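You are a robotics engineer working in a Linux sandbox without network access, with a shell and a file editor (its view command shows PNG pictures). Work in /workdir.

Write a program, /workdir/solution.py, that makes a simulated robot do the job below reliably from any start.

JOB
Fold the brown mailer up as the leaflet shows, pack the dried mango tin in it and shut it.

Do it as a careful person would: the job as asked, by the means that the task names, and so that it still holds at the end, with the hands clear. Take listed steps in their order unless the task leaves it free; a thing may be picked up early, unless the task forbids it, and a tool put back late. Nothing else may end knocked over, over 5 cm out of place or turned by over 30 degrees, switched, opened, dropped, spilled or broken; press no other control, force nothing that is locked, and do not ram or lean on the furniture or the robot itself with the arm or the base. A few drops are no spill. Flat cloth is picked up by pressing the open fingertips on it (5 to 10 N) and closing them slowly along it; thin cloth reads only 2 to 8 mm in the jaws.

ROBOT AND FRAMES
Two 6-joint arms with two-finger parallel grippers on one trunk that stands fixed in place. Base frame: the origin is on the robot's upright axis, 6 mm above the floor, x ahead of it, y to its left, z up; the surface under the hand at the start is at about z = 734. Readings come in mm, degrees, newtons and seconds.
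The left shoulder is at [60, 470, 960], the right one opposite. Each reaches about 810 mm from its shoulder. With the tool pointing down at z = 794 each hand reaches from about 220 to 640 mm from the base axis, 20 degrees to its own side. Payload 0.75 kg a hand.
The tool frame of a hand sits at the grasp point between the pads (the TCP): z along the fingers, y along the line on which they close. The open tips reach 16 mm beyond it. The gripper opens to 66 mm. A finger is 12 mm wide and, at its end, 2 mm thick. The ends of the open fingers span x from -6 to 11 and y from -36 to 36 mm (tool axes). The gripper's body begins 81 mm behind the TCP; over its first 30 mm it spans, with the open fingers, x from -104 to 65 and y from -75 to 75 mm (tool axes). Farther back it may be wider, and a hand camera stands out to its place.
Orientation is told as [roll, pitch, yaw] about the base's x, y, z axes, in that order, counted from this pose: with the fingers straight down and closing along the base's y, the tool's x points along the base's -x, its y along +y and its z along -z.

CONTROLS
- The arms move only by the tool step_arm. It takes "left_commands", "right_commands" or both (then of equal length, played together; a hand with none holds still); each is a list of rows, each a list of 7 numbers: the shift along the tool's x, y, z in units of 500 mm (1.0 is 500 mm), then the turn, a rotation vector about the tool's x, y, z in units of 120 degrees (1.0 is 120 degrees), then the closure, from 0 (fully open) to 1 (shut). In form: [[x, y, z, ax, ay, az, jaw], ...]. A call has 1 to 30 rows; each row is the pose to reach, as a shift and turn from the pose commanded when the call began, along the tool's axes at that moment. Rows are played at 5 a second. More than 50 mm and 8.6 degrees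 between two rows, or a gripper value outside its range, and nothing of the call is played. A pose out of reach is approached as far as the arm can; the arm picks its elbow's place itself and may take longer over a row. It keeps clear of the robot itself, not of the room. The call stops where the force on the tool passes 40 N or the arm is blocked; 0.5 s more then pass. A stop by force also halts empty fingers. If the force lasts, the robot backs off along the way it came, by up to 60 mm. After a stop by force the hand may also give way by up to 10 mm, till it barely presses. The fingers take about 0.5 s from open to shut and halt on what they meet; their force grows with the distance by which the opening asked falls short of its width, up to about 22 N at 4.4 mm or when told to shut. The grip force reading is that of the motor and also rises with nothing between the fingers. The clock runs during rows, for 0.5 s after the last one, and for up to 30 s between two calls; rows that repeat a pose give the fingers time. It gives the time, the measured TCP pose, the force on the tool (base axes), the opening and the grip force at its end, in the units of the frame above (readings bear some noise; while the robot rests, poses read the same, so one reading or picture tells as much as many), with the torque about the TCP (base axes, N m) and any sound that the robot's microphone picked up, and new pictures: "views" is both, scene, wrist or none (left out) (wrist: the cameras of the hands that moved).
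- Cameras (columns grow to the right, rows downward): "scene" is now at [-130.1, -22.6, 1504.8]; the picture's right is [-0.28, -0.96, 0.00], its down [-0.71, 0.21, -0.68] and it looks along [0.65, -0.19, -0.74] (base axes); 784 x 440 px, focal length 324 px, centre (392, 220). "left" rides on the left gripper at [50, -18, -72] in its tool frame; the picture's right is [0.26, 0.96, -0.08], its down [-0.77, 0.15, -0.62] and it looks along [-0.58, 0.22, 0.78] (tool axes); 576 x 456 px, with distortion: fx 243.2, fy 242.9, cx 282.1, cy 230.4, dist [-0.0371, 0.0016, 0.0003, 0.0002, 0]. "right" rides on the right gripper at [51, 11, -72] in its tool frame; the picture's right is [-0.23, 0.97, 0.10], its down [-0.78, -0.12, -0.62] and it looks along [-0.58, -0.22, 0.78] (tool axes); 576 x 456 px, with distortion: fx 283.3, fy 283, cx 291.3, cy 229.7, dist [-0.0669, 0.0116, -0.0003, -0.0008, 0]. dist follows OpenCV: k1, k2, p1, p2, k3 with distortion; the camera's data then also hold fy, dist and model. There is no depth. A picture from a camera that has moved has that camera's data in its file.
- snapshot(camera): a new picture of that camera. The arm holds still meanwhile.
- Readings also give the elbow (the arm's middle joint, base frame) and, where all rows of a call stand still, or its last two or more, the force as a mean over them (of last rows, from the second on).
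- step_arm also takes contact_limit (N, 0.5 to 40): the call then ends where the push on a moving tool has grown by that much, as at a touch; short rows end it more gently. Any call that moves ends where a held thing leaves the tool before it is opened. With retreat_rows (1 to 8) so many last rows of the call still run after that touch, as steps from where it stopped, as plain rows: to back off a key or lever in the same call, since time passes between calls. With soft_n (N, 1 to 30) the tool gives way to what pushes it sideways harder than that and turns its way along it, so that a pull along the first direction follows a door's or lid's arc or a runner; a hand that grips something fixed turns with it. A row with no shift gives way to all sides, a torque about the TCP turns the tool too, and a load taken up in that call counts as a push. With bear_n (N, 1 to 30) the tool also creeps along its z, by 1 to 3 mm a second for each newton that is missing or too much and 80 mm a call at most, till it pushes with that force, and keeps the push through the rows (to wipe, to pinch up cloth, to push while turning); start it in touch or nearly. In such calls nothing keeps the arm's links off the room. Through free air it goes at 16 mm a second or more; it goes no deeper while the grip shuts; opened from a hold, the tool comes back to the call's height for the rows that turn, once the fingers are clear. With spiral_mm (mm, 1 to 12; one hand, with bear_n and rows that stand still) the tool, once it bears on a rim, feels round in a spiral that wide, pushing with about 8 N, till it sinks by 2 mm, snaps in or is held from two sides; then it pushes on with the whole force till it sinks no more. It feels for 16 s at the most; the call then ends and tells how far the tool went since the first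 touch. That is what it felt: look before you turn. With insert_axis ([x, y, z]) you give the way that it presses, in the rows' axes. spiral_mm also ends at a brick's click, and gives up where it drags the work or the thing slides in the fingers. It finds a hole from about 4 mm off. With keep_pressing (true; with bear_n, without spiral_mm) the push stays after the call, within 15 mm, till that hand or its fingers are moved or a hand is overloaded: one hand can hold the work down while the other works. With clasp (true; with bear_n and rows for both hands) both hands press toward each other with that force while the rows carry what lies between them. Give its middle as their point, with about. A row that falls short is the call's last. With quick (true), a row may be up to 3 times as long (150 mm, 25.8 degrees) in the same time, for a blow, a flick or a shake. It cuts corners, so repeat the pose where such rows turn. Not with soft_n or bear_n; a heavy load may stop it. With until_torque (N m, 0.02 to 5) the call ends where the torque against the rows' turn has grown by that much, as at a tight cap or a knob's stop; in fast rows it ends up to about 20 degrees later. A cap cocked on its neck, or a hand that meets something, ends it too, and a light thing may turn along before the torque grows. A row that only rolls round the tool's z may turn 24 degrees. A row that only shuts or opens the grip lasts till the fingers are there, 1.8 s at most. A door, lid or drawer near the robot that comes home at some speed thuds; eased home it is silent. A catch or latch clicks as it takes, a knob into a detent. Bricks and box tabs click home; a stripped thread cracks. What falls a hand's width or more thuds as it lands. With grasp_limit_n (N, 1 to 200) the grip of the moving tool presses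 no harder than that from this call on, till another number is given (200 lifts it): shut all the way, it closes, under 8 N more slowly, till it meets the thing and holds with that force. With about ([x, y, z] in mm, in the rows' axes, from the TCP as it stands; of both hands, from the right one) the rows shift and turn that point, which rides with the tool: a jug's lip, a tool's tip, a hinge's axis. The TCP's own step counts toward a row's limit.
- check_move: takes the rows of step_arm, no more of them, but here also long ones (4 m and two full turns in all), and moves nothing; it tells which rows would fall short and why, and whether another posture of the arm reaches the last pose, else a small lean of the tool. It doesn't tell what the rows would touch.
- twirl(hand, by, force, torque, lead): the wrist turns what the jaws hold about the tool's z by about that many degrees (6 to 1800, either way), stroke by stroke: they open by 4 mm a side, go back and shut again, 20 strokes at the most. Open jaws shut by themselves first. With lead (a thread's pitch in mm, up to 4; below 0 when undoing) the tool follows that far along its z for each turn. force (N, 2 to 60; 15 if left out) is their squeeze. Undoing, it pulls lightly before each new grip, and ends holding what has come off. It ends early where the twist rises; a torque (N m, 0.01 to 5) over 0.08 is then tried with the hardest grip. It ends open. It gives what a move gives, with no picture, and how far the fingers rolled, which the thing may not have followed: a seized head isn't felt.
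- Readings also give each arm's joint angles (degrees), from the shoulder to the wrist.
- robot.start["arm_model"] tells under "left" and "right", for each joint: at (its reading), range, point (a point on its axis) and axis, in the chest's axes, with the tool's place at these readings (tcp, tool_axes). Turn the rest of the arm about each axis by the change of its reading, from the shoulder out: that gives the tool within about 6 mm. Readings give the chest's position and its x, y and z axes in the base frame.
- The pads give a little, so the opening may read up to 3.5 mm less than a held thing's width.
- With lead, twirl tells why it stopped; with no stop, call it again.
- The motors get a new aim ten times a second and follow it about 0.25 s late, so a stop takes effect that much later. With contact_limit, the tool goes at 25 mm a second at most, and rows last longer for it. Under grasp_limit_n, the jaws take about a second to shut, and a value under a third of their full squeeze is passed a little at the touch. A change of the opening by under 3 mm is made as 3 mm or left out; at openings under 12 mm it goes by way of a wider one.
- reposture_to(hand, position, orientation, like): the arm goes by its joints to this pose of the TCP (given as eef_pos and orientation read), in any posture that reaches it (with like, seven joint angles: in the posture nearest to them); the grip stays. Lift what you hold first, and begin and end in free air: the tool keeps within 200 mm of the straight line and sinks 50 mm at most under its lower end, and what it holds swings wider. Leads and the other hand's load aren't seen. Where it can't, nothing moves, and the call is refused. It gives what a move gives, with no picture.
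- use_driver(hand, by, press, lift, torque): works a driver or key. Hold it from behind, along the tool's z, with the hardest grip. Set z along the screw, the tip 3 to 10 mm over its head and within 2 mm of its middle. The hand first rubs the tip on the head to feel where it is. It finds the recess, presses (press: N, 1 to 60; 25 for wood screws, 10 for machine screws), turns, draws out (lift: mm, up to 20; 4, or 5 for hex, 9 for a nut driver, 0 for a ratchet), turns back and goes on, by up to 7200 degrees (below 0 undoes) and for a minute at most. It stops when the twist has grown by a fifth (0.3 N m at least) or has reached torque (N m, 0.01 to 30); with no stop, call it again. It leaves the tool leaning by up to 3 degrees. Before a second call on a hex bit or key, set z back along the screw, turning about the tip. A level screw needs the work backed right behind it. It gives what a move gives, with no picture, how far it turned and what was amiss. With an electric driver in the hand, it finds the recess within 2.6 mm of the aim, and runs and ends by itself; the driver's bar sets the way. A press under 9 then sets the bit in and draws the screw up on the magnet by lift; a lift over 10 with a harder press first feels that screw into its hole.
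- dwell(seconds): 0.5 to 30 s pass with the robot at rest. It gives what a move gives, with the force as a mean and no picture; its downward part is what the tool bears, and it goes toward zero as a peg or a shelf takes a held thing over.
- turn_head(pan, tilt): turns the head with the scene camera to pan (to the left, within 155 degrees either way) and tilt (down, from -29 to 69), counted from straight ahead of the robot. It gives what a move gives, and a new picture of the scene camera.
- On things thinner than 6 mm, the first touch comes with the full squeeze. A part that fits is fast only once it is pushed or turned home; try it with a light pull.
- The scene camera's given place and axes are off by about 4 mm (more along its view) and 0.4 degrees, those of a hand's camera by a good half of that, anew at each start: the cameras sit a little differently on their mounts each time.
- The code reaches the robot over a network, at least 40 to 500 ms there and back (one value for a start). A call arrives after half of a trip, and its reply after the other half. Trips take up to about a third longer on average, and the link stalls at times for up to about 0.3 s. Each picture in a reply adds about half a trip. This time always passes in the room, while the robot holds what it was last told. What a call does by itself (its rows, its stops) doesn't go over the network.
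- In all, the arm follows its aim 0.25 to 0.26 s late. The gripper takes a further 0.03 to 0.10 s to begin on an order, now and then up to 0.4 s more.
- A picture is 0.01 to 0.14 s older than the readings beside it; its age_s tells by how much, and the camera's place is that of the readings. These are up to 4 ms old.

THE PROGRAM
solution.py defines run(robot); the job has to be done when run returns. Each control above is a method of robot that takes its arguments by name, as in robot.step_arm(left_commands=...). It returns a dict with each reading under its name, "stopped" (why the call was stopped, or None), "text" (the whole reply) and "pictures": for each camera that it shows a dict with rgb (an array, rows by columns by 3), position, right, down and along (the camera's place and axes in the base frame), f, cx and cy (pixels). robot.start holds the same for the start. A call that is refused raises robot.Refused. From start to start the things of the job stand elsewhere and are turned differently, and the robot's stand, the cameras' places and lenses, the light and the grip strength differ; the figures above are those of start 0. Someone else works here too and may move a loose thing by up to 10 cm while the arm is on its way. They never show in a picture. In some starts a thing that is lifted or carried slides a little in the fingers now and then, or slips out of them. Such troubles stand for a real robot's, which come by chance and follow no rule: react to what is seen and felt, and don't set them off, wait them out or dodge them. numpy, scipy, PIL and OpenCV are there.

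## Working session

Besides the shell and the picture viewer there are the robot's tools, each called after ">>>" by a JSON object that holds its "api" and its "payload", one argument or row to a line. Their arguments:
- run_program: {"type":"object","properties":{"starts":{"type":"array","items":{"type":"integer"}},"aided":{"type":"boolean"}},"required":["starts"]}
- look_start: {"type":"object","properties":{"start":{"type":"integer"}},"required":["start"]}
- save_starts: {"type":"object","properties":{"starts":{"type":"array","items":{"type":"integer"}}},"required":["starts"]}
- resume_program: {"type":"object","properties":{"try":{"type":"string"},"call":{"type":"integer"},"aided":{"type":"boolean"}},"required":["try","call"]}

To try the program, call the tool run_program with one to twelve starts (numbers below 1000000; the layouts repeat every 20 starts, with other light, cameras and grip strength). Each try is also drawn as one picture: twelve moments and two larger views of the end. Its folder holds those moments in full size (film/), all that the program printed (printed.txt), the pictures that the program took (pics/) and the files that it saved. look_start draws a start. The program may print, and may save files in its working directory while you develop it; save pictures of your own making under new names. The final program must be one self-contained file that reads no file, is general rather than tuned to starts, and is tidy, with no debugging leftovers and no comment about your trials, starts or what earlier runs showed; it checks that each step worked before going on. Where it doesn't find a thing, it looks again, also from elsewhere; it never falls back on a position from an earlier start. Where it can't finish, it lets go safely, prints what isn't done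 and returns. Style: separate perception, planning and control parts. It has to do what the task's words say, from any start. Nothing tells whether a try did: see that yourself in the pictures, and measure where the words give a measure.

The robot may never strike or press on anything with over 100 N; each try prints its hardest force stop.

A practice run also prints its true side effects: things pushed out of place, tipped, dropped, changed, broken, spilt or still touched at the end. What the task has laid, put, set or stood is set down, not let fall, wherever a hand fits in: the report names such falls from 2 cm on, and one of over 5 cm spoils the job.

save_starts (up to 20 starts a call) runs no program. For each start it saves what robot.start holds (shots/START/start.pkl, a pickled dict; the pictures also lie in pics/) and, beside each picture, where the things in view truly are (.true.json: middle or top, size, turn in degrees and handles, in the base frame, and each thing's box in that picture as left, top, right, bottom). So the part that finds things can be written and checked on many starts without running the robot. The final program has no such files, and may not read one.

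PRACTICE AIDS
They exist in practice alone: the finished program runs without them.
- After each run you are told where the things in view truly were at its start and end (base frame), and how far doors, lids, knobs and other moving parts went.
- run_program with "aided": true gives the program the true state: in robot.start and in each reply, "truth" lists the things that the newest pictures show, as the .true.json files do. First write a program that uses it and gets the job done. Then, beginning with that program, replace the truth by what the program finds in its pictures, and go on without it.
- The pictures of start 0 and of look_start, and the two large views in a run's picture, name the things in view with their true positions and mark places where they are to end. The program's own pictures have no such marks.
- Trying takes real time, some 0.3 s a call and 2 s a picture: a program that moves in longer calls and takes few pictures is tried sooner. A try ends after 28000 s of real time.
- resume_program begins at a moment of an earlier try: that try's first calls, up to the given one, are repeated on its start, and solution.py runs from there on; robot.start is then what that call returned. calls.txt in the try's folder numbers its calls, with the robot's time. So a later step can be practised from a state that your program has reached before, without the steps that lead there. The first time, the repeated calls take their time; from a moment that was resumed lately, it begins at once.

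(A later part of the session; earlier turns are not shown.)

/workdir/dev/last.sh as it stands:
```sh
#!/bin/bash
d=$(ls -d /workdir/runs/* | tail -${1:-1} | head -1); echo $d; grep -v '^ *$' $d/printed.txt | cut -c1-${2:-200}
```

```bash
cd /workdir && dev/last.sh 1 250 | grep -v 'look q' | sed 's/ fe[-+][0-9]*//g; s/ li([-0-9]*)//'
```

```text
/workdir/runs/084_start5
STEP #150 476s roll the left side over
#151 482s l(-227,-20,17)e(-1,0,1)w7 F(-2,-3,4) r(105,32,81)e(0,-1,0)w36 F(-1,1,2) | [366 -11 748 y-89 t0] fr89 ba71 tu49 o-17 be+87
#153 489s r(90,22,19)e(1,-3,-4)w2 F(0,0,14) | [369 -12 748 y-90 t0] fr89 ba92 o-17 be+89
#155 499s l(-95,-22,71)e(0,-2,0)w7 F(-4,-5,3) r(88,21,18)e(1,-3,-5)w2 F(5,-1,12) | [369 -12 748 y-90 t0] ba92 be-90 o-89 t-5 i-4 be+89
#156 503s l(-95,-18,29)e(-2,2,0)w53 F(0,0,5) r(88,21,18)e(1,-3,-5)w2 F(-3,1,13) | [369 -12 748 y-90 t0] fr89 ba92 be-90 o-90 t-66 i-28 be+89
#157 504s r(86,23,21)e(-1,-2,0)w2 F(0,0,-6) | [369 -11 749 y-89 t1] fr89 ba89 be-90 o-90 t-73 i-25 be+89
#158 509s l(-91,-16,21)e(7,-1,4)w21 F(-3,-2,8) r(87,25,22)e(0,0,1)w2 F(-1,1,-4) | [372 -12 749 y-90 t1] fr89 ba88 be-89 o-89 t-98 i-62 be+89
#159 512s r(142,24,81)e(-3,-1,2)w36 F(-6,4,-2) | [372 -12 748 y-90 t0] fr89 ba86 be-89 o-89 t-96 i-65 be+87
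Trying to roll the left side over: the side wall does not close round its ears.
#160 516s l(-117,-31,81)e(-2,-1,-2)w66 F(0,0,-4) | [371 -16 748 y-88 t0] fr89 be-88 o-51 t-55 i-35 be+87
#161 518s r(157,1,141)e(-2,-1,2)w66 F(0,0,-3) | [371 -16 748 y-88 t0] fr89 ba78 be-88 o-51 t-55 i-35 be+87
#162 523s l(-202,7,175)e(-1,1,2)w66 F(3,6,-1) r(195,5,176)e(0,-1,3)w66 F(-3,5,-2) | [371 -16 748 y-88 t0] tu49 be-88 o-51 t-55 i-35 be+87
  => [371 -16 748 y-88 t0] tu49 be-88 o-51 t-55 i-35 be+87 WRONG i-44
STEP #163 524s roll the left side over
#164 559s l(-157,-18,38)e(-2,2,-1)w66 F(1,2,2) r(105,27,77)e(0,-2,-1)w35 F(-2,-1,3) | [371 -16 748 y-88 t0] ba78 be-88 o-51 t-55 i-35 be+87
#166 566s r(88,22,19)e(-1,-3,-4)w2 F(2,0,16) | [374 -15 748 y-90 t0] fr89 ba92 o-51 t-55 i-35 be+89
#168 572s l(-97,-23,37)e(2,-3,-1)w66 F(-5,-4,2) r(88,21,19)e(-1,-2,-4)w2 F(0,0,6) | [374 -15 748 y-90 t0] fr89 ba92 o-83 t-55 i-35 be+89
#169 576s l(-94,-21,27)e(-2,-1,-3)w50 F(0,-1,4) r(88,21,19)e(0,-3,-4)w2 F(1,1,12) | [374 -16 748 y-89 t0] fr89 ba92 o-89 t-57 i-46 be+89
#170 578s r(88,24,22)e(0,-1,0)w2 F(0,0,-5) | [375 -17 749 y-89 t1] fr89 ba89 o-80 t-67 i-44 be+89
#171 583s l(-90,-14,19)e(3,0,2)w9 F(-3,-1,6) r(90,26,22)e(2,1,0)w2 F(-2,3,-5) | [379 -18 749 y-90 t0] fr89 ba89 o-90 t-70 i-110 be+89
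   ! 172 heard: click, click
#172 586s l(-90,-14,8)e(3,-2,1)w9 F(2,-1,21) | [379 -18 749 y-90 t0] fr89 ba89 o-90 t-81 i-99 be+89
#173 588s l(-89,-14,7)e(3,-2,0)w9 F(0,-1,20) | [379 -17 749 y-90 t0] fr89 ba89 o-90 t-82 i-99 be+88
#174 592s r(144,24,81)e(-2,-1,2)w36 F(-6,4,-2) | [379 -17 748 y-90 t0] fr89 ba89 o-90 t-83 i-98 be+87
#175 596s l(-115,-20,92)e(-3,0,-4)w66 F(4,1,-4) | [380 -14 748 y-91 t0] fr89 o-90 t-83 i-96 be+87
#176 600s l(-203,9,177)e(-1,0,4)w66 F(3,5,-1) r(194,3,177)e(-1,-1,4)w66 F(-4,6,-1) | [380 -14 748 y-91 t0] tu49 o-90 t-83 i-96 be+87
  => [380 -14 748 y-91 t0] tu49 be-90 o-90 t-83 i-96 be+87 WRONG be-99
STEP #177 602s press the left side home
  => [380 -12 748 y-91 t0] tu49 be-90 o-90 t-95 i-85 be+87 
STEP #183 649s get the right side off the table
  => [381 -10 748 y-91 t0] tu49 be-90 o-90 t-94 i-86 be+87 o+18 
STEP #195 680s roll the right side over
#196 689s l(-104,25,70)e(1,0,-2)w35 F(2,0,2) r(221,-21,16)e(-4,-1,-1)w6 F(1,-2,4) | [381 -10 748 y-91 t0] fr90 ba89 tu49 be-90 o-90 t-94 i-86 o+18
#198 697s l(-92,25,19)e(0,0,-3)w8 F(3,2,17) | [387 -9 748 y-92 t0] fr90 ba89 be-90 o-90 t-94 i-86 be+87 o+18
#200 708s l(-94,15,18)e(-2,-1,-4)w8 F(0,2,5) r(92,-23,73)e(-3,-3,2)w6 F(4,-3,3) | [386 -7 748 y-92 t0] ba89 be-90 o-90 t-94 i-86 be+89 o+88 t+6 i+4
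#201 712s l(-94,15,19)e(-2,-1,-4)w8 F(6,3,7) r(92,-23,29)e(0,-2,-1)w52 F(3,-1,4) | [386 -7 748 y-92 t0] fr90 ba89 be-90 o-90 t-94 i-86 be+89 o+88 t+84 i+12
#202 714s l(-94,16,19)e(-2,0,0)w8 F(-2,-2,-3) | [386 -7 748 y-92 t0] fr90 ba89 be-90 o-90 t-94 i-86 be+89 o+88 t+85 i+11
#203 719s l(-94,19,21)e(-2,3,2)w8 F(1,1,-4) r(88,-16,23)e(-10,-2,6)w21 F(2,-2,7) | [391 -8 749 y-91 t1] fr90 ba89 be-90 o-90 t-94 i-87 be+89 o+89 t+98 i+62
#204 723s l(-146,15,76)e(0,0,-1)w36 F(7,4,-2) | [391 -8 748 y-91 t0] fr90 ba89 be-90 o-90 t-92 i-87 be+89 o+89 t+92 i+70
Trying to roll the right side over: the side wall does not close round its ears.
#205 725s l(-162,-11,133)e(-1,1,-1)w66 F(5,3,-3) | [391 -8 748 y-91 t0] fr90 ba89 o-90 t-92 i-87 be+89 o+89 t+91 i+71
#206 728s r(111,-31,85)e(-2,0,2)w66 F(-3,2,-4) | [391 -1 748 y-93 t0] fr90 o-90 t-92 i-87 be+87 o+50 t+55 i+40
#207 733s l(-201,0,175)e(-1,1,3)w66 F(3,6,-1) r(195,12,176)e(0,-1,3)w66 F(-3,5,0) | [391 -1 748 y-93 t0] tu58 be-90 o-90 t-92 i-87 be+87 o+50 t+55 i+40
  => [391 -1 748 y-93 t0] tu58 be-90 o-90 t-92 i-87 be+87 o+50 t+55 i+40 WRONG i+49
```

```bash
cd /workdir && wc -l src/*.py && cat src/70_job.py
```

```text
   74 src/10_base.py
  155 src/20_mailer.py
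   91 src/30_arm.py
  314 src/40_belief.py
  201 src/45_find.py
   56 src/47_eyes.py
  224 src/50_plan.py
  204 src/55_choose.py
  173 src/60_control.py
  389 src/70_job.py
 1881 total
# ======================================================================================
# The job
# ======================================================================================
class Job:
    def __init__(self, robot):
        self.robot, self.belief = robot, Belief()
        self.arms, self.eyes, self.plan = Arms(robot, self.belief), Eyes(self.belief), Planner(self.belief)
        self.locked, self.parked, self.packed = set(), False, False

    @property
    def mailer(self):
        return self.belief.mailer

    def look(self, outcome=None):
        return self.eyes.track(self.arms.pictures(), outcome or {})

    def hand_at(self, direction):
        """The hand on the side to which this direction of the mailer points."""
        return 'left' if (self.mailer.axes @ direction)[1] > 0 else 'right'

    def travel(self, goals, mailer=None):
        routes = {}
        for hand, goal in goals.items():
            other = OTHER[hand]
            obstacles = [body(other, goals.get(other, self.arms.aim(other))), self.plan.tin_points(), (mailer or self.mailer).surface()]
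            poses = self.plan.route(hand, self.arms.aim(hand), goal, np.vstack(obstacles))
            routes[hand] = [(self.arms.joints(hand, pose), pose.gap) for pose in poses]
        self.arms.swing(routes)

    def follow(self, paths, **options):
        """Move along paths that are given in the mailer's frame."""
        mailer = self.mailer
        self.arms.move({hand: [in_world(pose, mailer) for pose in path] for hand, path in paths.items()}, **options)

    def approach(self, poses):
        before = self.mailer
        self.travel({hand: in_world(pose, before) for hand, pose in poses.items()})
        self.look()
        if norm((self.mailer.state - before.state)[:4] * [1, 1, 0, 3]) > 20:
            raise Setback('the mailer has been moved')

    def touch_down(self, poses):
        self.approach({hand: shifted(pose, HOVER * Z) for hand, pose in poses.items()})
        self.arms.land({hand: in_world(pose, self.mailer) for hand, pose in poses.items()})
        self.follow({hand: [pose._replace(push=pose.push / 2), pose] for hand, pose in poses.items()})

    def lift_off(self, hands, height=HOVER):
        self.arms.move({hand: [shifted(self.arms.aim(hand), rise * Z) for rise in (2, height)] for hand in hands})

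    def survey(self):
        for hand in HANDS:
            find_fingers(View(hand, self.robot.start, self.belief), self.belief, self.robot.start)
        self.travel({hand: rest_pose(hand) for hand in HANDS})
        self.robot.turn_head(pan=0, tilt=52)
        self.eyes.survey(self.arms.pictures())
        self.crosswise = self.plan.station(self.mailer, (0, 180), (0, 65, 0), crosswise_trials)
        walled = self.mailer.bent({'front': 88, 'back': 88, 'lid': -25, 'tuck': 60})
        self.lengthwise = self.plan.station(walled, (-90,), (0, 0, 0), lengthwise_trials)

    def locate_tin(self, reply):
        self.belief.tin = None
        self.belief.tin = find_tin(self.eyes.views(reply), self.belief.x[2], self.belief.site.free)
        if self.belief.tin is None:
            raise Setback('the tin is not to be seen')

    def pick_tin(self, hand, flip, lean):
        place = self.belief.tin
        self.travel({hand: shifted(tin_grip(hand, place + flip * Z, self.belief.x[2], lean), 50 * Z)})
        for _ in range(3):
            self.locate_tin(self.arms.pictures())
            miss = self.belief.tin - place
            miss[2] = wrap(miss[2], 180)
            if norm(miss) > 30:
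                raise Setback('the tin has been moved')
            self.belief.tin = place = place + miss
            grip = tin_grip(hand, place + flip * Z, self.belief.x[2], lean)
            self.arms.move({hand: [shifted(grip, 40 * Z)]})
            if norm(miss) < 4:
                break
        self.arms.move({hand: [grip]}, stride=8)
        if self.arms.actual(hand).p[2] > grip.p[2] + 8:
            raise Setback('a finger came down on the tin')
        self.arms.move({hand: [grip._replace(gap=0)]}, pause=2)
        if not 50 < self.arms.actual(hand).gap < 60:
            raise Setback('the tin is not in the fingers')

    def park_tin(self):
        trials = [(hand, in_world(pose, state)) for state, poses in ((self.crosswise, crosswise_trials), (self.lengthwise, lengthwise_trials))
                  for hand, pose in poses(state)]
        place = self.plan.parking([self.mailer, self.crosswise, self.lengthwise], trials, self.lengthwise.state[[0, 1, 3]])
        self.parked = place is None
        if self.parked:
            return
        _, hand, flip, lean = self.plan.tin_grips([self.belief.tin, place])
        self.pick_tin(hand, flip, lean)
        down = tin_grip(hand, place + flip * Z, self.belief.x[2], lean)._replace(gap=0)
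        self.arms.move({hand: [shifted(self.arms.aim(hand), 16 * Z)]})
        self.arms.move({hand: [shifted(down, 16 * Z)]}, stride=20)
        self.arms.move({hand: [down._replace(push=-6 * Z)]}, stride=6)
        self.arms.move({hand: [down._replace(gap=OPEN)]}, pause=2)
        self.belief.tin, self.parked = place, True
        self.arms.move({hand: [shifted(self.arms.aim(hand), 50 * Z)]}, stride=12)

    def drag_blank(self):
        spots, states = self.plan.drag(self.crosswise)
        own = self.mailer.unplaced()
        self.touch_down({hand: Pose(spot, self.mailer.axes.T @ drag_pose(hand, own, spot).R, 0, -12 * Z)
                         for hand, spot in spots.items()})
        self.arms.move(drag_paths(spots, [self.mailer.placed(*state.origin[:2], state.yaw) for state in states]), stride=15)
        self.belief.reset([0, 1, 3], states[-1].state[[0, 1, 3]], [8, 8, 4])
        self.lift_off(spots)

    def work(self, hand, path, holder, **options):
        self.follow({hand: path, OTHER[hand]: braced(holder, path)}, **options)

    def lift_lid(self):
        """With the other hand holding the blank down, bend the lid up so that it stays off the table."""
        hand = self.hand_at(Y)
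        for attempt, (lean, force) in enumerate(((14, 9), (18, 8), (12, 9), (22, 8))):
            slide, lift, leave = prise_paths(hand, lean, force)
            holder = self.plan.holder(OTHER[hand], [(0, 10)], [self.mailer], slide + lift[-1:])
            self.touch_down({hand: slide[0]} if attempt else {hand: slide[0], OTHER[hand]: holder})
            for path, stride in ((slide[1:], 3), (lift, 10), (leave, 25)):
                self.work(hand, path, holder, stride=stride)
            self.belief.loosen(5, 2)
            self.look(LID_UP)
            if lid_is_up(self.mailer):
                break
        self.lift_off(HANDS)

    def crease_tuck(self):
        flat = self.mailer.bent({'back': 0, 'lid': 0})
        hinge = Hinge(flat, 'tuck', 0)
        hand = self.hand_at(Y)
        fold = fold_path(hand, hinge, 33, 25, 125, gap=40)
        holder = self.plan.holder(OTHER[hand], [(0, 165)], [flat.bent({'tuck': 125})], fold[::2])
        self.approach({hand: spatula(hand, Y, hinge.at(65, 15)), OTHER[hand]: shifted(holder, 50 * Z)})
        self.follow({hand: [spatula(hand, Y, hinge.at(radius, 0) + 7 * Z) for radius in (60, 32)]}, stride=12)
        self.follow({OTHER[hand]: [shifted(holder, 0), holder]}, stride=10)
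        self.work(hand, fold, holder, stride=4)
        self.work(hand, [spatula(hand, Y, hinge.at(33, 80, 2)), spatula(hand, Y, hinge.at(70, 25))], holder)
        self.lift_off([OTHER[hand]], 50)

    def raise_walls(self, lasts=(150, 150)):
        hinges = [Hinge(FLAT, name, 24) for name in ('front', 'back')]
        (front, back), (a, b) = hinges, [self.hand_at(hinge.out) for hinge in hinges]
        if self.mailer['back'] < 40:
            path = [spatula(a, -Y, front.at(radius, 0) + 3 * Z) for radius in (68, 46)] + fold_path(a, front, 45, 12, 26, gap=OPEN)
            path += fold_path(a, front, 41, 45, 130, gap=40) + overfold_path(a, front, EARS_TOUCH)[:1]
            holder = self.plan.holder(b, [(24, 18)], [self.mailer.bent({'front': angle}) for angle in (90, 140)], path[::2])
            self.travel({a: in_world(shifted(path[0], 12 * Z), self.mailer)})
            seesaw = self.plan.holder(b, [(24, 128)], [self.mailer], path[:1])
            self.touch_down({b: seesaw})
            self.follow({a: path[:2]}, stride=6)
            self.follow({b: [shifted(seesaw, 30 * Z), shifted(holder, HOVER * Z), shifted(holder, 0), holder]}, stride=12)
            self.work(a, path[2:], holder, stride=3.5)
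            self.belief.expect({'front': EARS_TOUCH}, 3)
            self.lift_off([b])
            path = chain_path(b, self.mailer, range(10, 65, 9))
            self.travel({b: in_world(shifted(path[0], HOVER * Z), self.mailer)})
            self.follow({b: path}, stride=10)
            self.belief.expect({'front': 141, 'back': 98, 'lid': 10}, 4.5)
            self.belief.expect({('front ear', side): -12 for side in (-1, 1)}, 4.5)
            self.belief.loosen(8, 3)
            self.look()
            self.follow({b: fold_path(b, back, WALL_RADIUS, 100, EARS_TOUCH)}, stride=3.5)
        else:
            self.approach({hand: spatula(hand, hinge.out, hinge.at(110, 15), AJAR) for hand, hinge in zip((a, b), hinges)})
            self.follow({hand: fold_path(hand, hinge, WALL_RADIUS, 60, EARS_TOUCH) for hand, hinge in zip((a, b), hinges)}, stride=3.5)
        self.follow({hand: overfold_path(hand, hinge, last) for hand, hinge, last in zip((a, b), hinges, lasts)}, stride=2, pause=8)
        self.follow({hand: [spatula(hand, hinge.out, hinge.at(radius, angle, 3), AJAR) for radius, angle in ((37, 125), (37, 90), (60, 35), (110, 20))]
                     for hand, hinge in zip((a, b), hinges)})

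    def pinch_front(self, hand, lean):
        self.approach({hand: shifted(wall_pinch(hand, self.mailer, lean), 45 * Z)._replace(gap=40)})
        pinch = wall_pinch(hand, self.mailer, lean)
        self.follow({hand: [pinch._replace(gap=40), pinch]}, stride=10, pause=2)
        if not .5 < self.arms.actual(hand).gap < 6:
            raise Setback('the front wall is not in the fingers')
        return pinch

    def place_tray(self, goal):
        """Slide and turn the mailer by its front wall."""
        def grips(hand, lean):
            pinch, start = wall_pinch(hand, self.mailer, lean), self.mailer
            return [in_world(pinch, start.placed(*(start.origin + (goal.origin - start.origin) * share)[:2],
                                                 start.yaw + wrap(goal.yaw - start.yaw) * share))
                    for share in np.linspace(0, 1, 7)]

        hand, lean = min(product(HANDS, (10, 0, 20, -10)), key=lambda way: self.plan.effort(way[0], grips(*way)))
        self.pinch_front(hand, lean)
        path = grips(hand, lean)
        self.arms.move({hand: path + [path[-1]._replace(gap=40)]}, stride=10, twist=4)
        self.lift_off([hand], 45)
        self.belief.reset([0, 1, 3], goal.state[[0, 1, 3]], [8, 8, 4])

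    def fold_ear(self, ear, last=162):
        hand = self.hand_at(ear[1] * X)
        path = ear_path(hand, self.mailer, ear, last)
        holder = self.plan.holder(OTHER[hand], [(-25 * ear[1], -10)], [self.mailer], path[-3:])
        self.travel({hand: in_world(path[0], self.mailer)})
        self.touch_down({OTHER[hand]: holder})
        self.work(hand, ear_path(hand, self.mailer, ear, last)[:-1], holder, stride=5)
        self.work(hand, ear_path(hand, self.mailer, ear, last)[-1:], holder, stride=10)
        self.lift_off([OTHER[hand]], 60)

    def loosen_side(self, side):
        hand = self.hand_at(side * X)
        path = loosen_path(hand, side)
        self.travel({hand: in_world(shifted(path[0], 10 * Z), self.mailer)})
        pinch = self.pinch_front(OTHER[hand], 10)
        self.follow({OTHER[hand]: [tilted(pinch, side)], hand: path[:1]}, stride=8)
        self.follow({hand: path[1:2]}, stride=10)
        self.follow({OTHER[hand]: [pinch, pinch._replace(push=-HOLD * Z)], hand: path[1:3]}, stride=8)
        self.work(hand, path[3:], pinch._replace(push=-HOLD * Z), stride=6)
        self.follow({OTHER[hand]: [pinch, pinch._replace(gap=40)]})
        self.lift_off([OTHER[hand]], 45)

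    def roll_side(self, side):
        hand = self.hand_at(side * X)
        other = OTHER[hand]
        self.approach({hand: shifted(standing_path(hand, self.mailer, side)[0], 10 * Z),
                       other: clamp_path(other, self.mailer, -side)[0]})
        clamp = [in_world(pose, self.mailer) for pose in clamp_path(other, self.mailer, -side)]
        self.arms.move({other: clamp[:5]}, stride=5)
        self.belief.loosen(5, 4)
        self.look({'back': 91})
        firm, easy = (in_mailer(pose, self.mailer) for pose in clamp[4:6])
        tip, roll, stroke, leave = rolling_paths(hand, side)
        self.arms.clicks = 0
        self.work(hand, standing_path(hand, self.mailer, side), firm, stride=7)
        self.work(hand, tip, firm, stride=4, twist=3)
        self.follow({other: [easy]})
        self.work(hand, roll, easy, stride=4, twist=3, pause=2)
        closed = 7 < self.arms.actual(hand).gap < 11
        if closed:
            self.follow({hand: stroke}, stride=1.5, grasp_limit_n=10)
            self.follow({hand: stroke[-1:]}, pause=3, grasp_limit_n=6)
        self.arms.move({other: clamp[6:] + [shifted(clamp[-1], 40 * SIDE[other] * Y)]}, stride=12)
        if not closed:
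            raise Setback('the side wall does not close round its ears')
        self.follow({hand: leave}, stride=10, grasp_limit_n=200)

    def seat_side(self, side):
        hand = self.hand_at(side * X)
        path = seat_path(hand, side)
        self.approach({hand: path[0]})
        self.follow({hand: path}, stride=6, pause=6)
        self.lift_off([hand])
        if not self.arms.clicks:
            raise Setback('the tabs do not click into their slots')
        self.locked.add(side)

    def fold_wing(self, side, last=160):
        hand = self.hand_at(side * X)
        landing, holder = prop_path(OTHER[hand], -side)
        self.travel({hand: in_world(shifted(wing_path(hand, self.mailer, side, last)[0][0], 15 * side * X), self.mailer)})
        self.touch_down({OTHER[hand]: landing})
        self.follow({OTHER[hand]: [holder]}, twist=3)
        self.belief.expect({'lid': min(self.mailer['lid'], -20)}, 4.5)
        self.look()
        sweep, leave = wing_path(hand, self.mailer, side, last)
        self.work(hand, sweep, holder, stride=5)
        self.work(hand, leave, holder, stride=12)
        self.follow({OTHER[hand]: [landing]}, twist=4)
        self.lift_off([OTHER[hand]], 65)

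    def carry(self, hand, path, **options):
        self.follow({hand: path}, **options)
        if not 50 < self.arms.actual(hand).gap < 60:
            raise Setback('the tin has slipped from the fingers')

    def pack_tin(self):
        box = self.mailer.state[[0, 1, 3]]
        (_, hand, flip, lean), way = min((self.plan.tin_grips([self.belief.tin, box + way * Z]), way) for way in (0, 180))
        self.pick_tin(hand, flip, lean)
        mailer = self.mailer
        held = in_mailer(shifted(self.arms.aim(hand), 16 * Z), mailer)
        grip = in_mailer(tin_grip(hand, mailer.state[[0, 1, 3]] + (way + flip) * Z, mailer.origin[2], lean), mailer)
        path = packing_path(grip, np.sign(held.p[0]))
        wide = shifted(held, X * (max(held.p[0], path[0].p[0], key=abs) - held.p[0]))
        self.belief.tin = None
        self.carry(hand, [held, wide, path[0]], stride=20)
        self.look()
        self.carry(hand, path[1:3], stride=20)
        self.carry(hand, path[3:], stride=8)
        if self.arms.actual(hand).p[2] > self.mailer.world(path[-1].p)[2] + 8:
            raise Setback('the tin does not go down into the tray')
        self.packed = True
        self.follow({hand: [path[-1]._replace(gap=63, push=0 * Z)]}, pause=2)
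        self.follow({hand: [pose._replace(gap=63) for pose in path[-2:0:-1]]}, stride=12)

    def shut_lid(self):
        hand = min(HANDS, key=lambda hand: self.plan.effort(hand, [in_world(pose, self.mailer) for pose in shutting_path(hand, self.mailer)]))
        self.approach({hand: shutting_path(hand, self.mailer)[0]})
        self.follow({hand: shutting_path(hand, self.mailer) + pressing_path(hand)}, stride=4, twist=3, pause=8)
        self.lift_off([hand], 40)

    def lies_at(self, goal, point, slack=1):
        miss = np.r_[(self.mailer.world(point) - goal.world(point))[:2], wrap(self.mailer.yaw - goal.yaw)]
        return (abs(miss) < np.multiply([15, 30, 7], slack)).all()

    def undone(self):
        """The steps that are still to do, in their order."""
        mailer = self.mailer
        if not self.parked:
            yield Step('put the tin aside', self.park_tin, {})
        if min(mailer['front'], mailer['back']) < 62:
            if mailer['front'] < 40 and not self.lies_at(self.crosswise, BLANK_MIDDLE, 2.5 if lid_is_up(mailer) else 1):
                yield Step('lay the blank straight', self.drag_blank, {})
            if not lid_is_up(mailer):
                yield Step('get the lid off the table', self.lift_lid, {})
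            if mailer['tuck'] < 30 and mailer['back'] < 30:
                yield Step('crease the tuck', self.crease_tuck, {'tuck': 65})
            yield Step('raise the front and back walls', self.raise_walls, WALLS_UP)
        if not self.packed and not self.lies_at(self.lengthwise, 0 * X, 1.7):
            yield Step('turn the tray to face the robot', partial(self.place_tray, self.lengthwise), {})
        for ear in EARS:
            if mailer[ear] < 68:
                yield Step(f'fold {called(ear)} in', partial(self.fold_ear, ear), {ear: 88})
        for side in sorted({-1, 1} - self.locked):
            if mailer['outer', side] < 5:
                yield Step(f'get {called(("side", side))} off the table', partial(self.loosen_side, side),
                           {('outer', side): 12, ('top', side): 6, ('inner', side): 6})
            if mailer['outer', side] < 80:
                yield Step(f'roll {called(("side", side))} over', partial(self.roll_side, side), locked_side(side))
            yield Step(f'press {called(("side", side))} home', partial(self.seat_side, side), {})
        for side in (-1, 1):
            if mailer['wing', side] < 76:
                yield Step(f'fold {called(("wing", side))}', partial(self.fold_wing, side), {('wing', side): 88})
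        if not self.packed:
            yield Step('pack the tin', self.pack_tin, {})
        if mailer['lid'] < 85:
            yield Step('shut the lid', self.shut_lid, {'lid': 91, 'tuck': 89})

    def back_off(self):
        """Let go, and draw the fingers out the way they point."""
        for hand in HANDS:
            pose = self.arms.actual(hand)
            if pose.p[2] < self.belief.x[2] + 135:
                free = pose._replace(gap=OPEN if pose.gap > 1 else 0)
                with suppress(Setback):
                    self.arms.move({hand: [free, shifted(free, 15 * Z - 50 * pose.R[:, 2])]}, stride=12, grasp_limit_n=200)

    def inspect(self, outcome):
        hoped = self.mailer.bent(outcome)
        focus = hoped.world(BLANK_MIDDLE * (hoped['back'] < 40)) * [1, .7, 1]
        self.travel({hand: watch_pose(hand, focus) for hand in HANDS}, hoped)
        self.belief.loosen(4, 2, 3)
        for side in self.locked:
            self.belief.expect(locked_side(side), 1.5)
        self.look(outcome)

    def complete(self):
        tries = Counter()
        while step := next(self.undone(), None):
            tries[step.name] += 1
            if tries[step.name] > ATTEMPTS:
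                return
            self.attempt(step)

    def attempt(self, step):
        try:
            step.action()
        except Setback as setback:
            print(f'Trying to {step.name}: {setback}.')
            self.back_off()
        self.inspect(step.outcome)


ATTEMPTS = 5
EARS = [(ear, side) for side in (1, -1) for ear in ('front ear', 'back ear')]
LID_UP = {'back': 7, 'lid': 3}
WALLS_UP = {'front': 87, 'back': 77, 'lid': -12, 'tuck': 50, **dict(zip(EARS, (-12, -4) * 2))}
Step = namedtuple('Step', 'name action outcome')


def lid_is_up(mailer):
    return Hinge(mailer, 'tuck', 0).centre[2] > 17


def locked_side(side):
    return dict.fromkeys(['front', 'back'] + [(name, side) for name in ('front ear', 'back ear', 'outer', 'top', 'inner')], 90)


def called(part):
    return f'the {"left" if part[1] < 0 else "right"} {part[0]}'
```

```bash
cd /workdir && cat src/50_plan.py; cat dev/full.py; cat dev/mk.sh
```

```text
# ======================================================================================
# Planning: the paths of the fingers, in the mailer's own frame
# ======================================================================================
HOLD, FEEL, CREASE_TORQUE = 18., 4., 1.3
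HOVER, AJAR = 25., 7.
WALL_RADIUS, EARS_TOUCH = 38., 136.


def attitude(hand, heading=0., lean=0., back=0., spin=0.):
    """Tool axes: leaning to the hand's own side and back toward the robot, then turned by heading."""
    s = SIDE[hand]
    return about(Z, heading) @ about(X, -s * lean) @ about(Y, -back) @ about(Z, -s * spin) * [-1, 1, -1]


def rest_pose(hand):
    return Pose(np.array([270, 370 * SIDE[hand], 975.]), attitude(hand, spin=70), OPEN)


def watch_pose(hand, focus):
    return Pose(np.array([max(focus[0] - 25, 290), focus[1] + 190 * SIDE[hand], focus[2] + 180]),
                attitude(hand, 0, 34, -3, 70), OPEN)


def in_world(pose, mailer):
    return Pose(mailer.world(pose.p), mailer.axes @ pose.R, pose.gap, mailer.axes @ pose.push)


def in_mailer(pose, mailer):
    return Pose(mailer.local(pose.p), mailer.axes.T @ pose.R, pose.gap, mailer.axes.T @ pose.push)


def shifted(pose, shift):
    return Pose(pose.p + shift, pose.R, pose.gap)


def tin_grip(hand, place, height, lean):
    """Across the tin's width, leaning along its length."""
    R = attitude(hand, place[2] - 90, lean, spin=90)
    return Pose(np.r_[place[:2], height + 21] + 11 * R[:, 2], R, OPEN)


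class Hinge:
    """Polar coordinates round one crease, at some place along it."""

    def __init__(self, mailer, name, along):
        own, panel = mailer.unplaced(), PANELS[PANEL[name]]
        self.centre = own.locate(panel.parent, panel.pivot + along * abs(np.cross(panel.out, Z)))
        self.out, self.up = own.R[panel.parent] @ panel.out, own.R[panel.parent][:, 2]
        self.torque = CREASE_TORQUE * np.ptp(panel.outline @ np.cross(panel.out, Z)[:2])

    def radial(self, angle):
        return cos(angle) * self.out + sin(angle) * self.up

    def at(self, radius, angle, behind=0.):
        return self.centre + radius * self.radial(angle) - behind * self.radial(angle + 90)


def spatula(hand, out, tip, gap=OPEN, push=np.zeros(3), lean=54, back=0):
    """A hand that leans toward out, with the tip of its lower finger at tip."""
    R = attitude(hand, atan2(out[1], out[0]) - 90 * SIDE[hand], lean, back)
    return Pose(tip - SIDE[hand] * R[:, 1] * gap / 2, R, gap, push)


def prise_paths(hand, lean, force):
    """Slide along the table against the end of the flat lid; lift it by friction; let go."""
    hinge, lever, arc = Hinge(FLAT, 'back', 0), 210, 160

    def pose(beyond, rise, inward=0., upward=0., lean=lean):
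        angle = rise / lever / RAD
        return spatula(hand, Y, hinge.at(lever + beyond, angle), lean=lean,
                       push=upward * hinge.radial(angle + 90) - inward * hinge.radial(angle))

    lift = [pose(-5, 2 * share - 1, force, FEEL * (share - 1)) for share in np.linspace(.2, 1, 6) ** 2]
    lift += [pose(-5 - 2 * share, arc * share, force, hinge.torque / lever * min(4 * share, 1))
             for share in np.linspace(np.sqrt(2.5 / arc), 1, 9) ** 2]
    return [pose(9, 0, 0, -FEEL), pose(-5, -1, force, -FEEL)], lift, [pose(14, arc * .9), pose(16, 22, lean=54)]


def chain_path(hand, mailer, angles):
    """Raise the back wall by pushing under the end of the lid, which gives a little at its own crease."""
    hinge, path = Hinge(mailer, 'back', 14), []
    for angle in angles:
        lid = Hinge(mailer.bent({'back': angle}), 'lid', 14)
        bend = min(.6 * angle, 20)
        path.append(spatula(hand, Y, lid.at(95, bend, 4), AJAR, lid.radial(bend + 90) * hinge.torque / 140))
    path += [fold_path(hand, hinge, radius, 90, 90)[0] for radius in (110, 75, WALL_RADIUS)]
    return [spatula(hand, Y, hinge.at(radius, 0) + 4 * Z, AJAR) for radius in (195, 153)] + path


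def wall_pinch(hand, mailer, lean=0):
    """Astride the top of the front wall."""
    top = Hinge(mailer, 'front', -45 * SIDE[hand]).at(54, mailer['front'])
    return Pose(top - 20 * Z, attitude(hand, 90, lean, spin=90), 0)


def tilted(pose, side):
    """Lift the mailer a little, one of its sides more than the other."""
    return Pose(pose.p + 15 * Z, about(Y, -3 * side) @ pose.R, pose.gap)


def ear_path(hand, mailer, ear, last):
    """Come down behind an ear, sweep it far enough round to spring back square, and leave upward."""
    hinge = Hinge(mailer, ear, 76 if ear[0] == 'back ear' else -76)
    out, path = ear[1] * X, []
    for angle in np.linspace(mailer[ear] - 22, last, 12):
        back = np.interp(angle, (30, 120), (0, 15) if ear[0] == 'back ear' else (18, 0))
        tip = np.r_[hinge.at(40, angle, 2 + 4 * abs(cos(angle)))[:2], np.interp(angle, (0, 80, 160), (11, 16, 13))]
        path.append(spatula(hand, out, tip, AJAR, hinge.radial(angle + 90) * hinge.torque / 40, 48, back))
    return [shifted(path[0], 30 * (Z + out))] + path + [shifted(path[-3], 50 * Z + 10 * out)]


def clamp_path(hand, mailer, side):
    """Pinch one back ear, bare or inside its wall, and push it down to draw the back wall upright; ease off; let go."""
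    ear, first, path = PANEL['back ear', side], mailer['back'], []
    R = FLAT.bent({'back': 90, ('back ear', side): 90}).R[ear].T @ attitude(hand, 90 - 90 * side - 90 * SIDE[hand], 0, 32)
    for wall, rise, gap, down in ((0, 50, 36, 0), (0, 0, 36, 0), (0, 0, 0, 0), (88, 0, 0, 4), (88, 0, 0, 14),
                                  (85, -3, 0, 0), (85, -3, 36, 0), (85, 55, 36, 0)):
        own = mailer.unplaced().bent({'back': max(wall, first)})
        path.append(Pose(own.locate(ear, [120 * side, 77, CARD / 2]) + rise * Z, own.R[ear] @ R, gap, -down * Z))
    return path


def loosen_path(hand, side):
    """Reach under a side that is held off the table, and bend it so that it stays off."""
    hinge, out = Hinge(FLAT, ('outer', side), -30), side * X
    path = [spatula(hand, out, hinge.at(radius, 0) + 3 * Z) for radius in (132, 96)]
    return path + fold_path(hand, hinge, 94, 14, 55, gap=OPEN) + [spatula(hand, out, hinge.at(135, 32))]


def standing_path(hand, mailer, side):
    """Stand a side up: by its far part while it is straight, by its outer wall once it is bent."""
    hinge, out = Hinge(FLAT, ('outer', side), -20), side * X
    if mailer['top', side] + mailer['inner', side] > 35:
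        path = fold_path(hand, hinge, 37, mailer['outer', side], 80, gap=OPEN)
        return [shifted(path[0], 40 * out)] + path
    return [spatula(hand, out, hinge.at(radius, 0) + 5 * Z, AJAR) for radius in (135, 100)] + [
        fold_path(hand, hinge, radius, angle, angle)[0] for radius, angle in ((90, 20), (82, 45), (78, 68), (70, 88))]


def rolling_paths(hand, side):
    """Astride a standing side: tip its upper part over; roll that down and squeeze; stroke it into the slots; let go."""
    def astride(*rows):
        return [spatula(hand, side * X, np.array([u * side, v, z]), gap, -push * side * X - down * Z, lean, back)
                for u, v, z, gap, lean, back, push, down in rows]

    return (astride((92, -20, 37, 55, 54, 0, 3, 0), (92, -20, 30, 51, 32, 6, 3, 2), (92, -20, 30, 51, 32, 6, 1, 2)),
            astride((92, -18, 27, 45, 18, 12, 1, 2), (92, -15, 25, 40, 8, 17, .5, 2), (92, -14, 19, 26, 3, 17, 0, 2),
                    (92, -14, 17, 20, 2, 17, 0, 1), (88, -14, 17, 0, 0, 17, 0, 1)),
            astride((88, -14, 15, 0, 0, 17, 0, 10), (88, -12, 7, 0, 0, 17, 0, 16)),
            astride((100, -12, 9, 24, 0, 17, 0, 0), (112, -12, 11, OPEN, 0, 17, 0, 0), (112, -20, 95, OPEN, 4, 17, 0, 0)))


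def seat_path(hand, side):
    """Press on the inner edge of a rolled side wall's top."""
    return [spatula(hand, side * X, np.array([80 * side, 0, z]), 0, -down * Z, 45, 10) for z, down in ((80, 0), (56, 8), (55, 24))]


def prop_path(hand, side):
    """Press on the floor, then straighten up till the side of the gripper props the lid."""
    return [Pose(np.array([4 * side, -10, CARD + 1]), attitude(hand, 90 - 90 * side - 90 * SIDE[hand], 20, back, 90), 0, -HOLD * Z)
            for back in (13, 0)]


def wing_path(hand, mailer, side, last):
    """Reach behind a wing and sweep it round, following the lid as it gives way; then come back out."""
    def pose(angle, radius, load):
        lid = min(mailer['lid'], np.interp(angle, (95, 160), (mailer['lid'], -30)))
        hinge = Hinge(mailer.bent({'lid': lid}), ('wing', side), 165)
        return spatula(hand, side * X, hinge.at(radius, angle, 2 + 5 * abs(cos(angle))), AJAR,
                       load * hinge.radial(angle + 90) * hinge.torque / radius, 56, np.interp(angle, (60, 140), (0, 12)))

    first = mailer['wing', side] - 25
    path = [pose(angle, np.interp(angle, (90, 160), (31, 35)), k > 0) for k, angle in enumerate(np.linspace(first, last, 13))]
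    return [shifted(path[0], 35 * side * X)] + path, [pose(120, 34, 0), pose(80, 34, 0), pose(40, 60, 0)]


def packing_path(grip, side):
    """Take the tin low to the side of the tray, just over the wall, tilted clear of the lid, and down to the floor."""
    return [Pose(grip.p + [u * side, v, z], about(X, tilt) @ grip.R, 0, -down * Z) for u, v, z, tilt, down in (
        (185, -12, 16, 0, 0), (175, -12, 72, 9, 0), (0, -12, 72, 9, 0), (0, -8, 35, 5, 0), (0, -2, 12, 1, 0), (0, -1, CARD, 0, 6))]


def lid_pose(hand, tip, gap, tilt, lean, push=np.zeros(3)):
    """Jaws across the lid's creases, with the tip of the front finger at tip."""
    R = about(X, tilt)
    return Pose(tip + R[:, 1] * gap / 2, R @ attitude(hand, 90, lean, spin=90), gap, push)


def shutting_path(hand, mailer):
    """Come down astride the lid's end so that one finger bends the tuck in; take both down till the tuck is inside."""
    path = []
    for lid, tuck, gap, tilt, lean, down in (
            (mailer['lid'], mailer['tuck'], 55, 4, 32, 0), (-8, 80, 55, 2, 30, 2), (-5, 102, 50, 0, 27, 4),
            (2, 118, 34, 0, 25, 5), (16, 120, 34, 0, 22, 5), (30, 120, 36, 2, 18, 4), (45, 120, 36, 15, 15, 3),
            (58, 120, 36, 28, 12, 2), (70, 116, 38, 38, 10, 2)):
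        tip = Hinge(mailer.bent({'lid': lid}), 'tuck', -15 * SIDE[hand]).at(33, tuck, 2)
        path.append(lid_pose(hand, tip, gap, tilt, lean, -down * Z))
    return [shifted(path[0], 25 * Z)] + path


def pressing_path(hand):
    """Swing the front finger off the tuck while the other one presses the lid home."""
    return [lid_pose(hand, np.array([-15 * SIDE[hand], v, z]) - about(X, tilt)[:, 1] * gap, gap, tilt, 12, -down * Z)
            for v, z, gap, tilt, down in ((-17, 77, 40, 22, 3), (-19, 71, 54, 6, 4), (-22, 57, 56, 0, 6), (-22, 55, 56, 0, 14))]


def braced(holder, path, share=.5):
    """The holding hand pushes back against a share of what the working hand pushes along the table."""
    return [holder._replace(push=holder.push - share * pose.push * [1, 1, 0]) for pose in path]


def fold_path(hand, hinge, radius, first, last, count=None, gap=AJAR):
    """Push a flap round its crease, against its spring."""
    return [spatula(hand, hinge.out, hinge.at(radius, angle, 2), gap,
                    hinge.radial(angle + 90) * hinge.torque / radius)
            for angle in np.linspace(first, last, count or int(abs(last - first) / 15) + 2)]


def overfold_path(hand, hinge, last):
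    """Bend a wall far enough inward to spring back upright; toward the end its ears ride up on the side walls."""
    path = fold_path(hand, hinge, WALL_RADIUS, EARS_TOUCH, last, 4)
    return [pose._replace(push=pose.push * load) for pose, load in zip(path, (1, 1.5, 1.8, 1.8))]


ATTEMPTS=3
def main(j):
    if not RESUME: j.survey()
    j.complete()
    print('\nSTEP END',[s.name for s in j.undone()])
#!/bin/bash
# usage: mk.sh [run call] < experiment
cd /workdir/dev; (cat ../src/*.py truth.py harness.py; if [ -n "$1" ]; then echo "RESUME=('$1',$2)"; else echo RESUME=None; fi; cat -) > ../solution.py; python3 -c "exec(open('../solution.py').read())"
```

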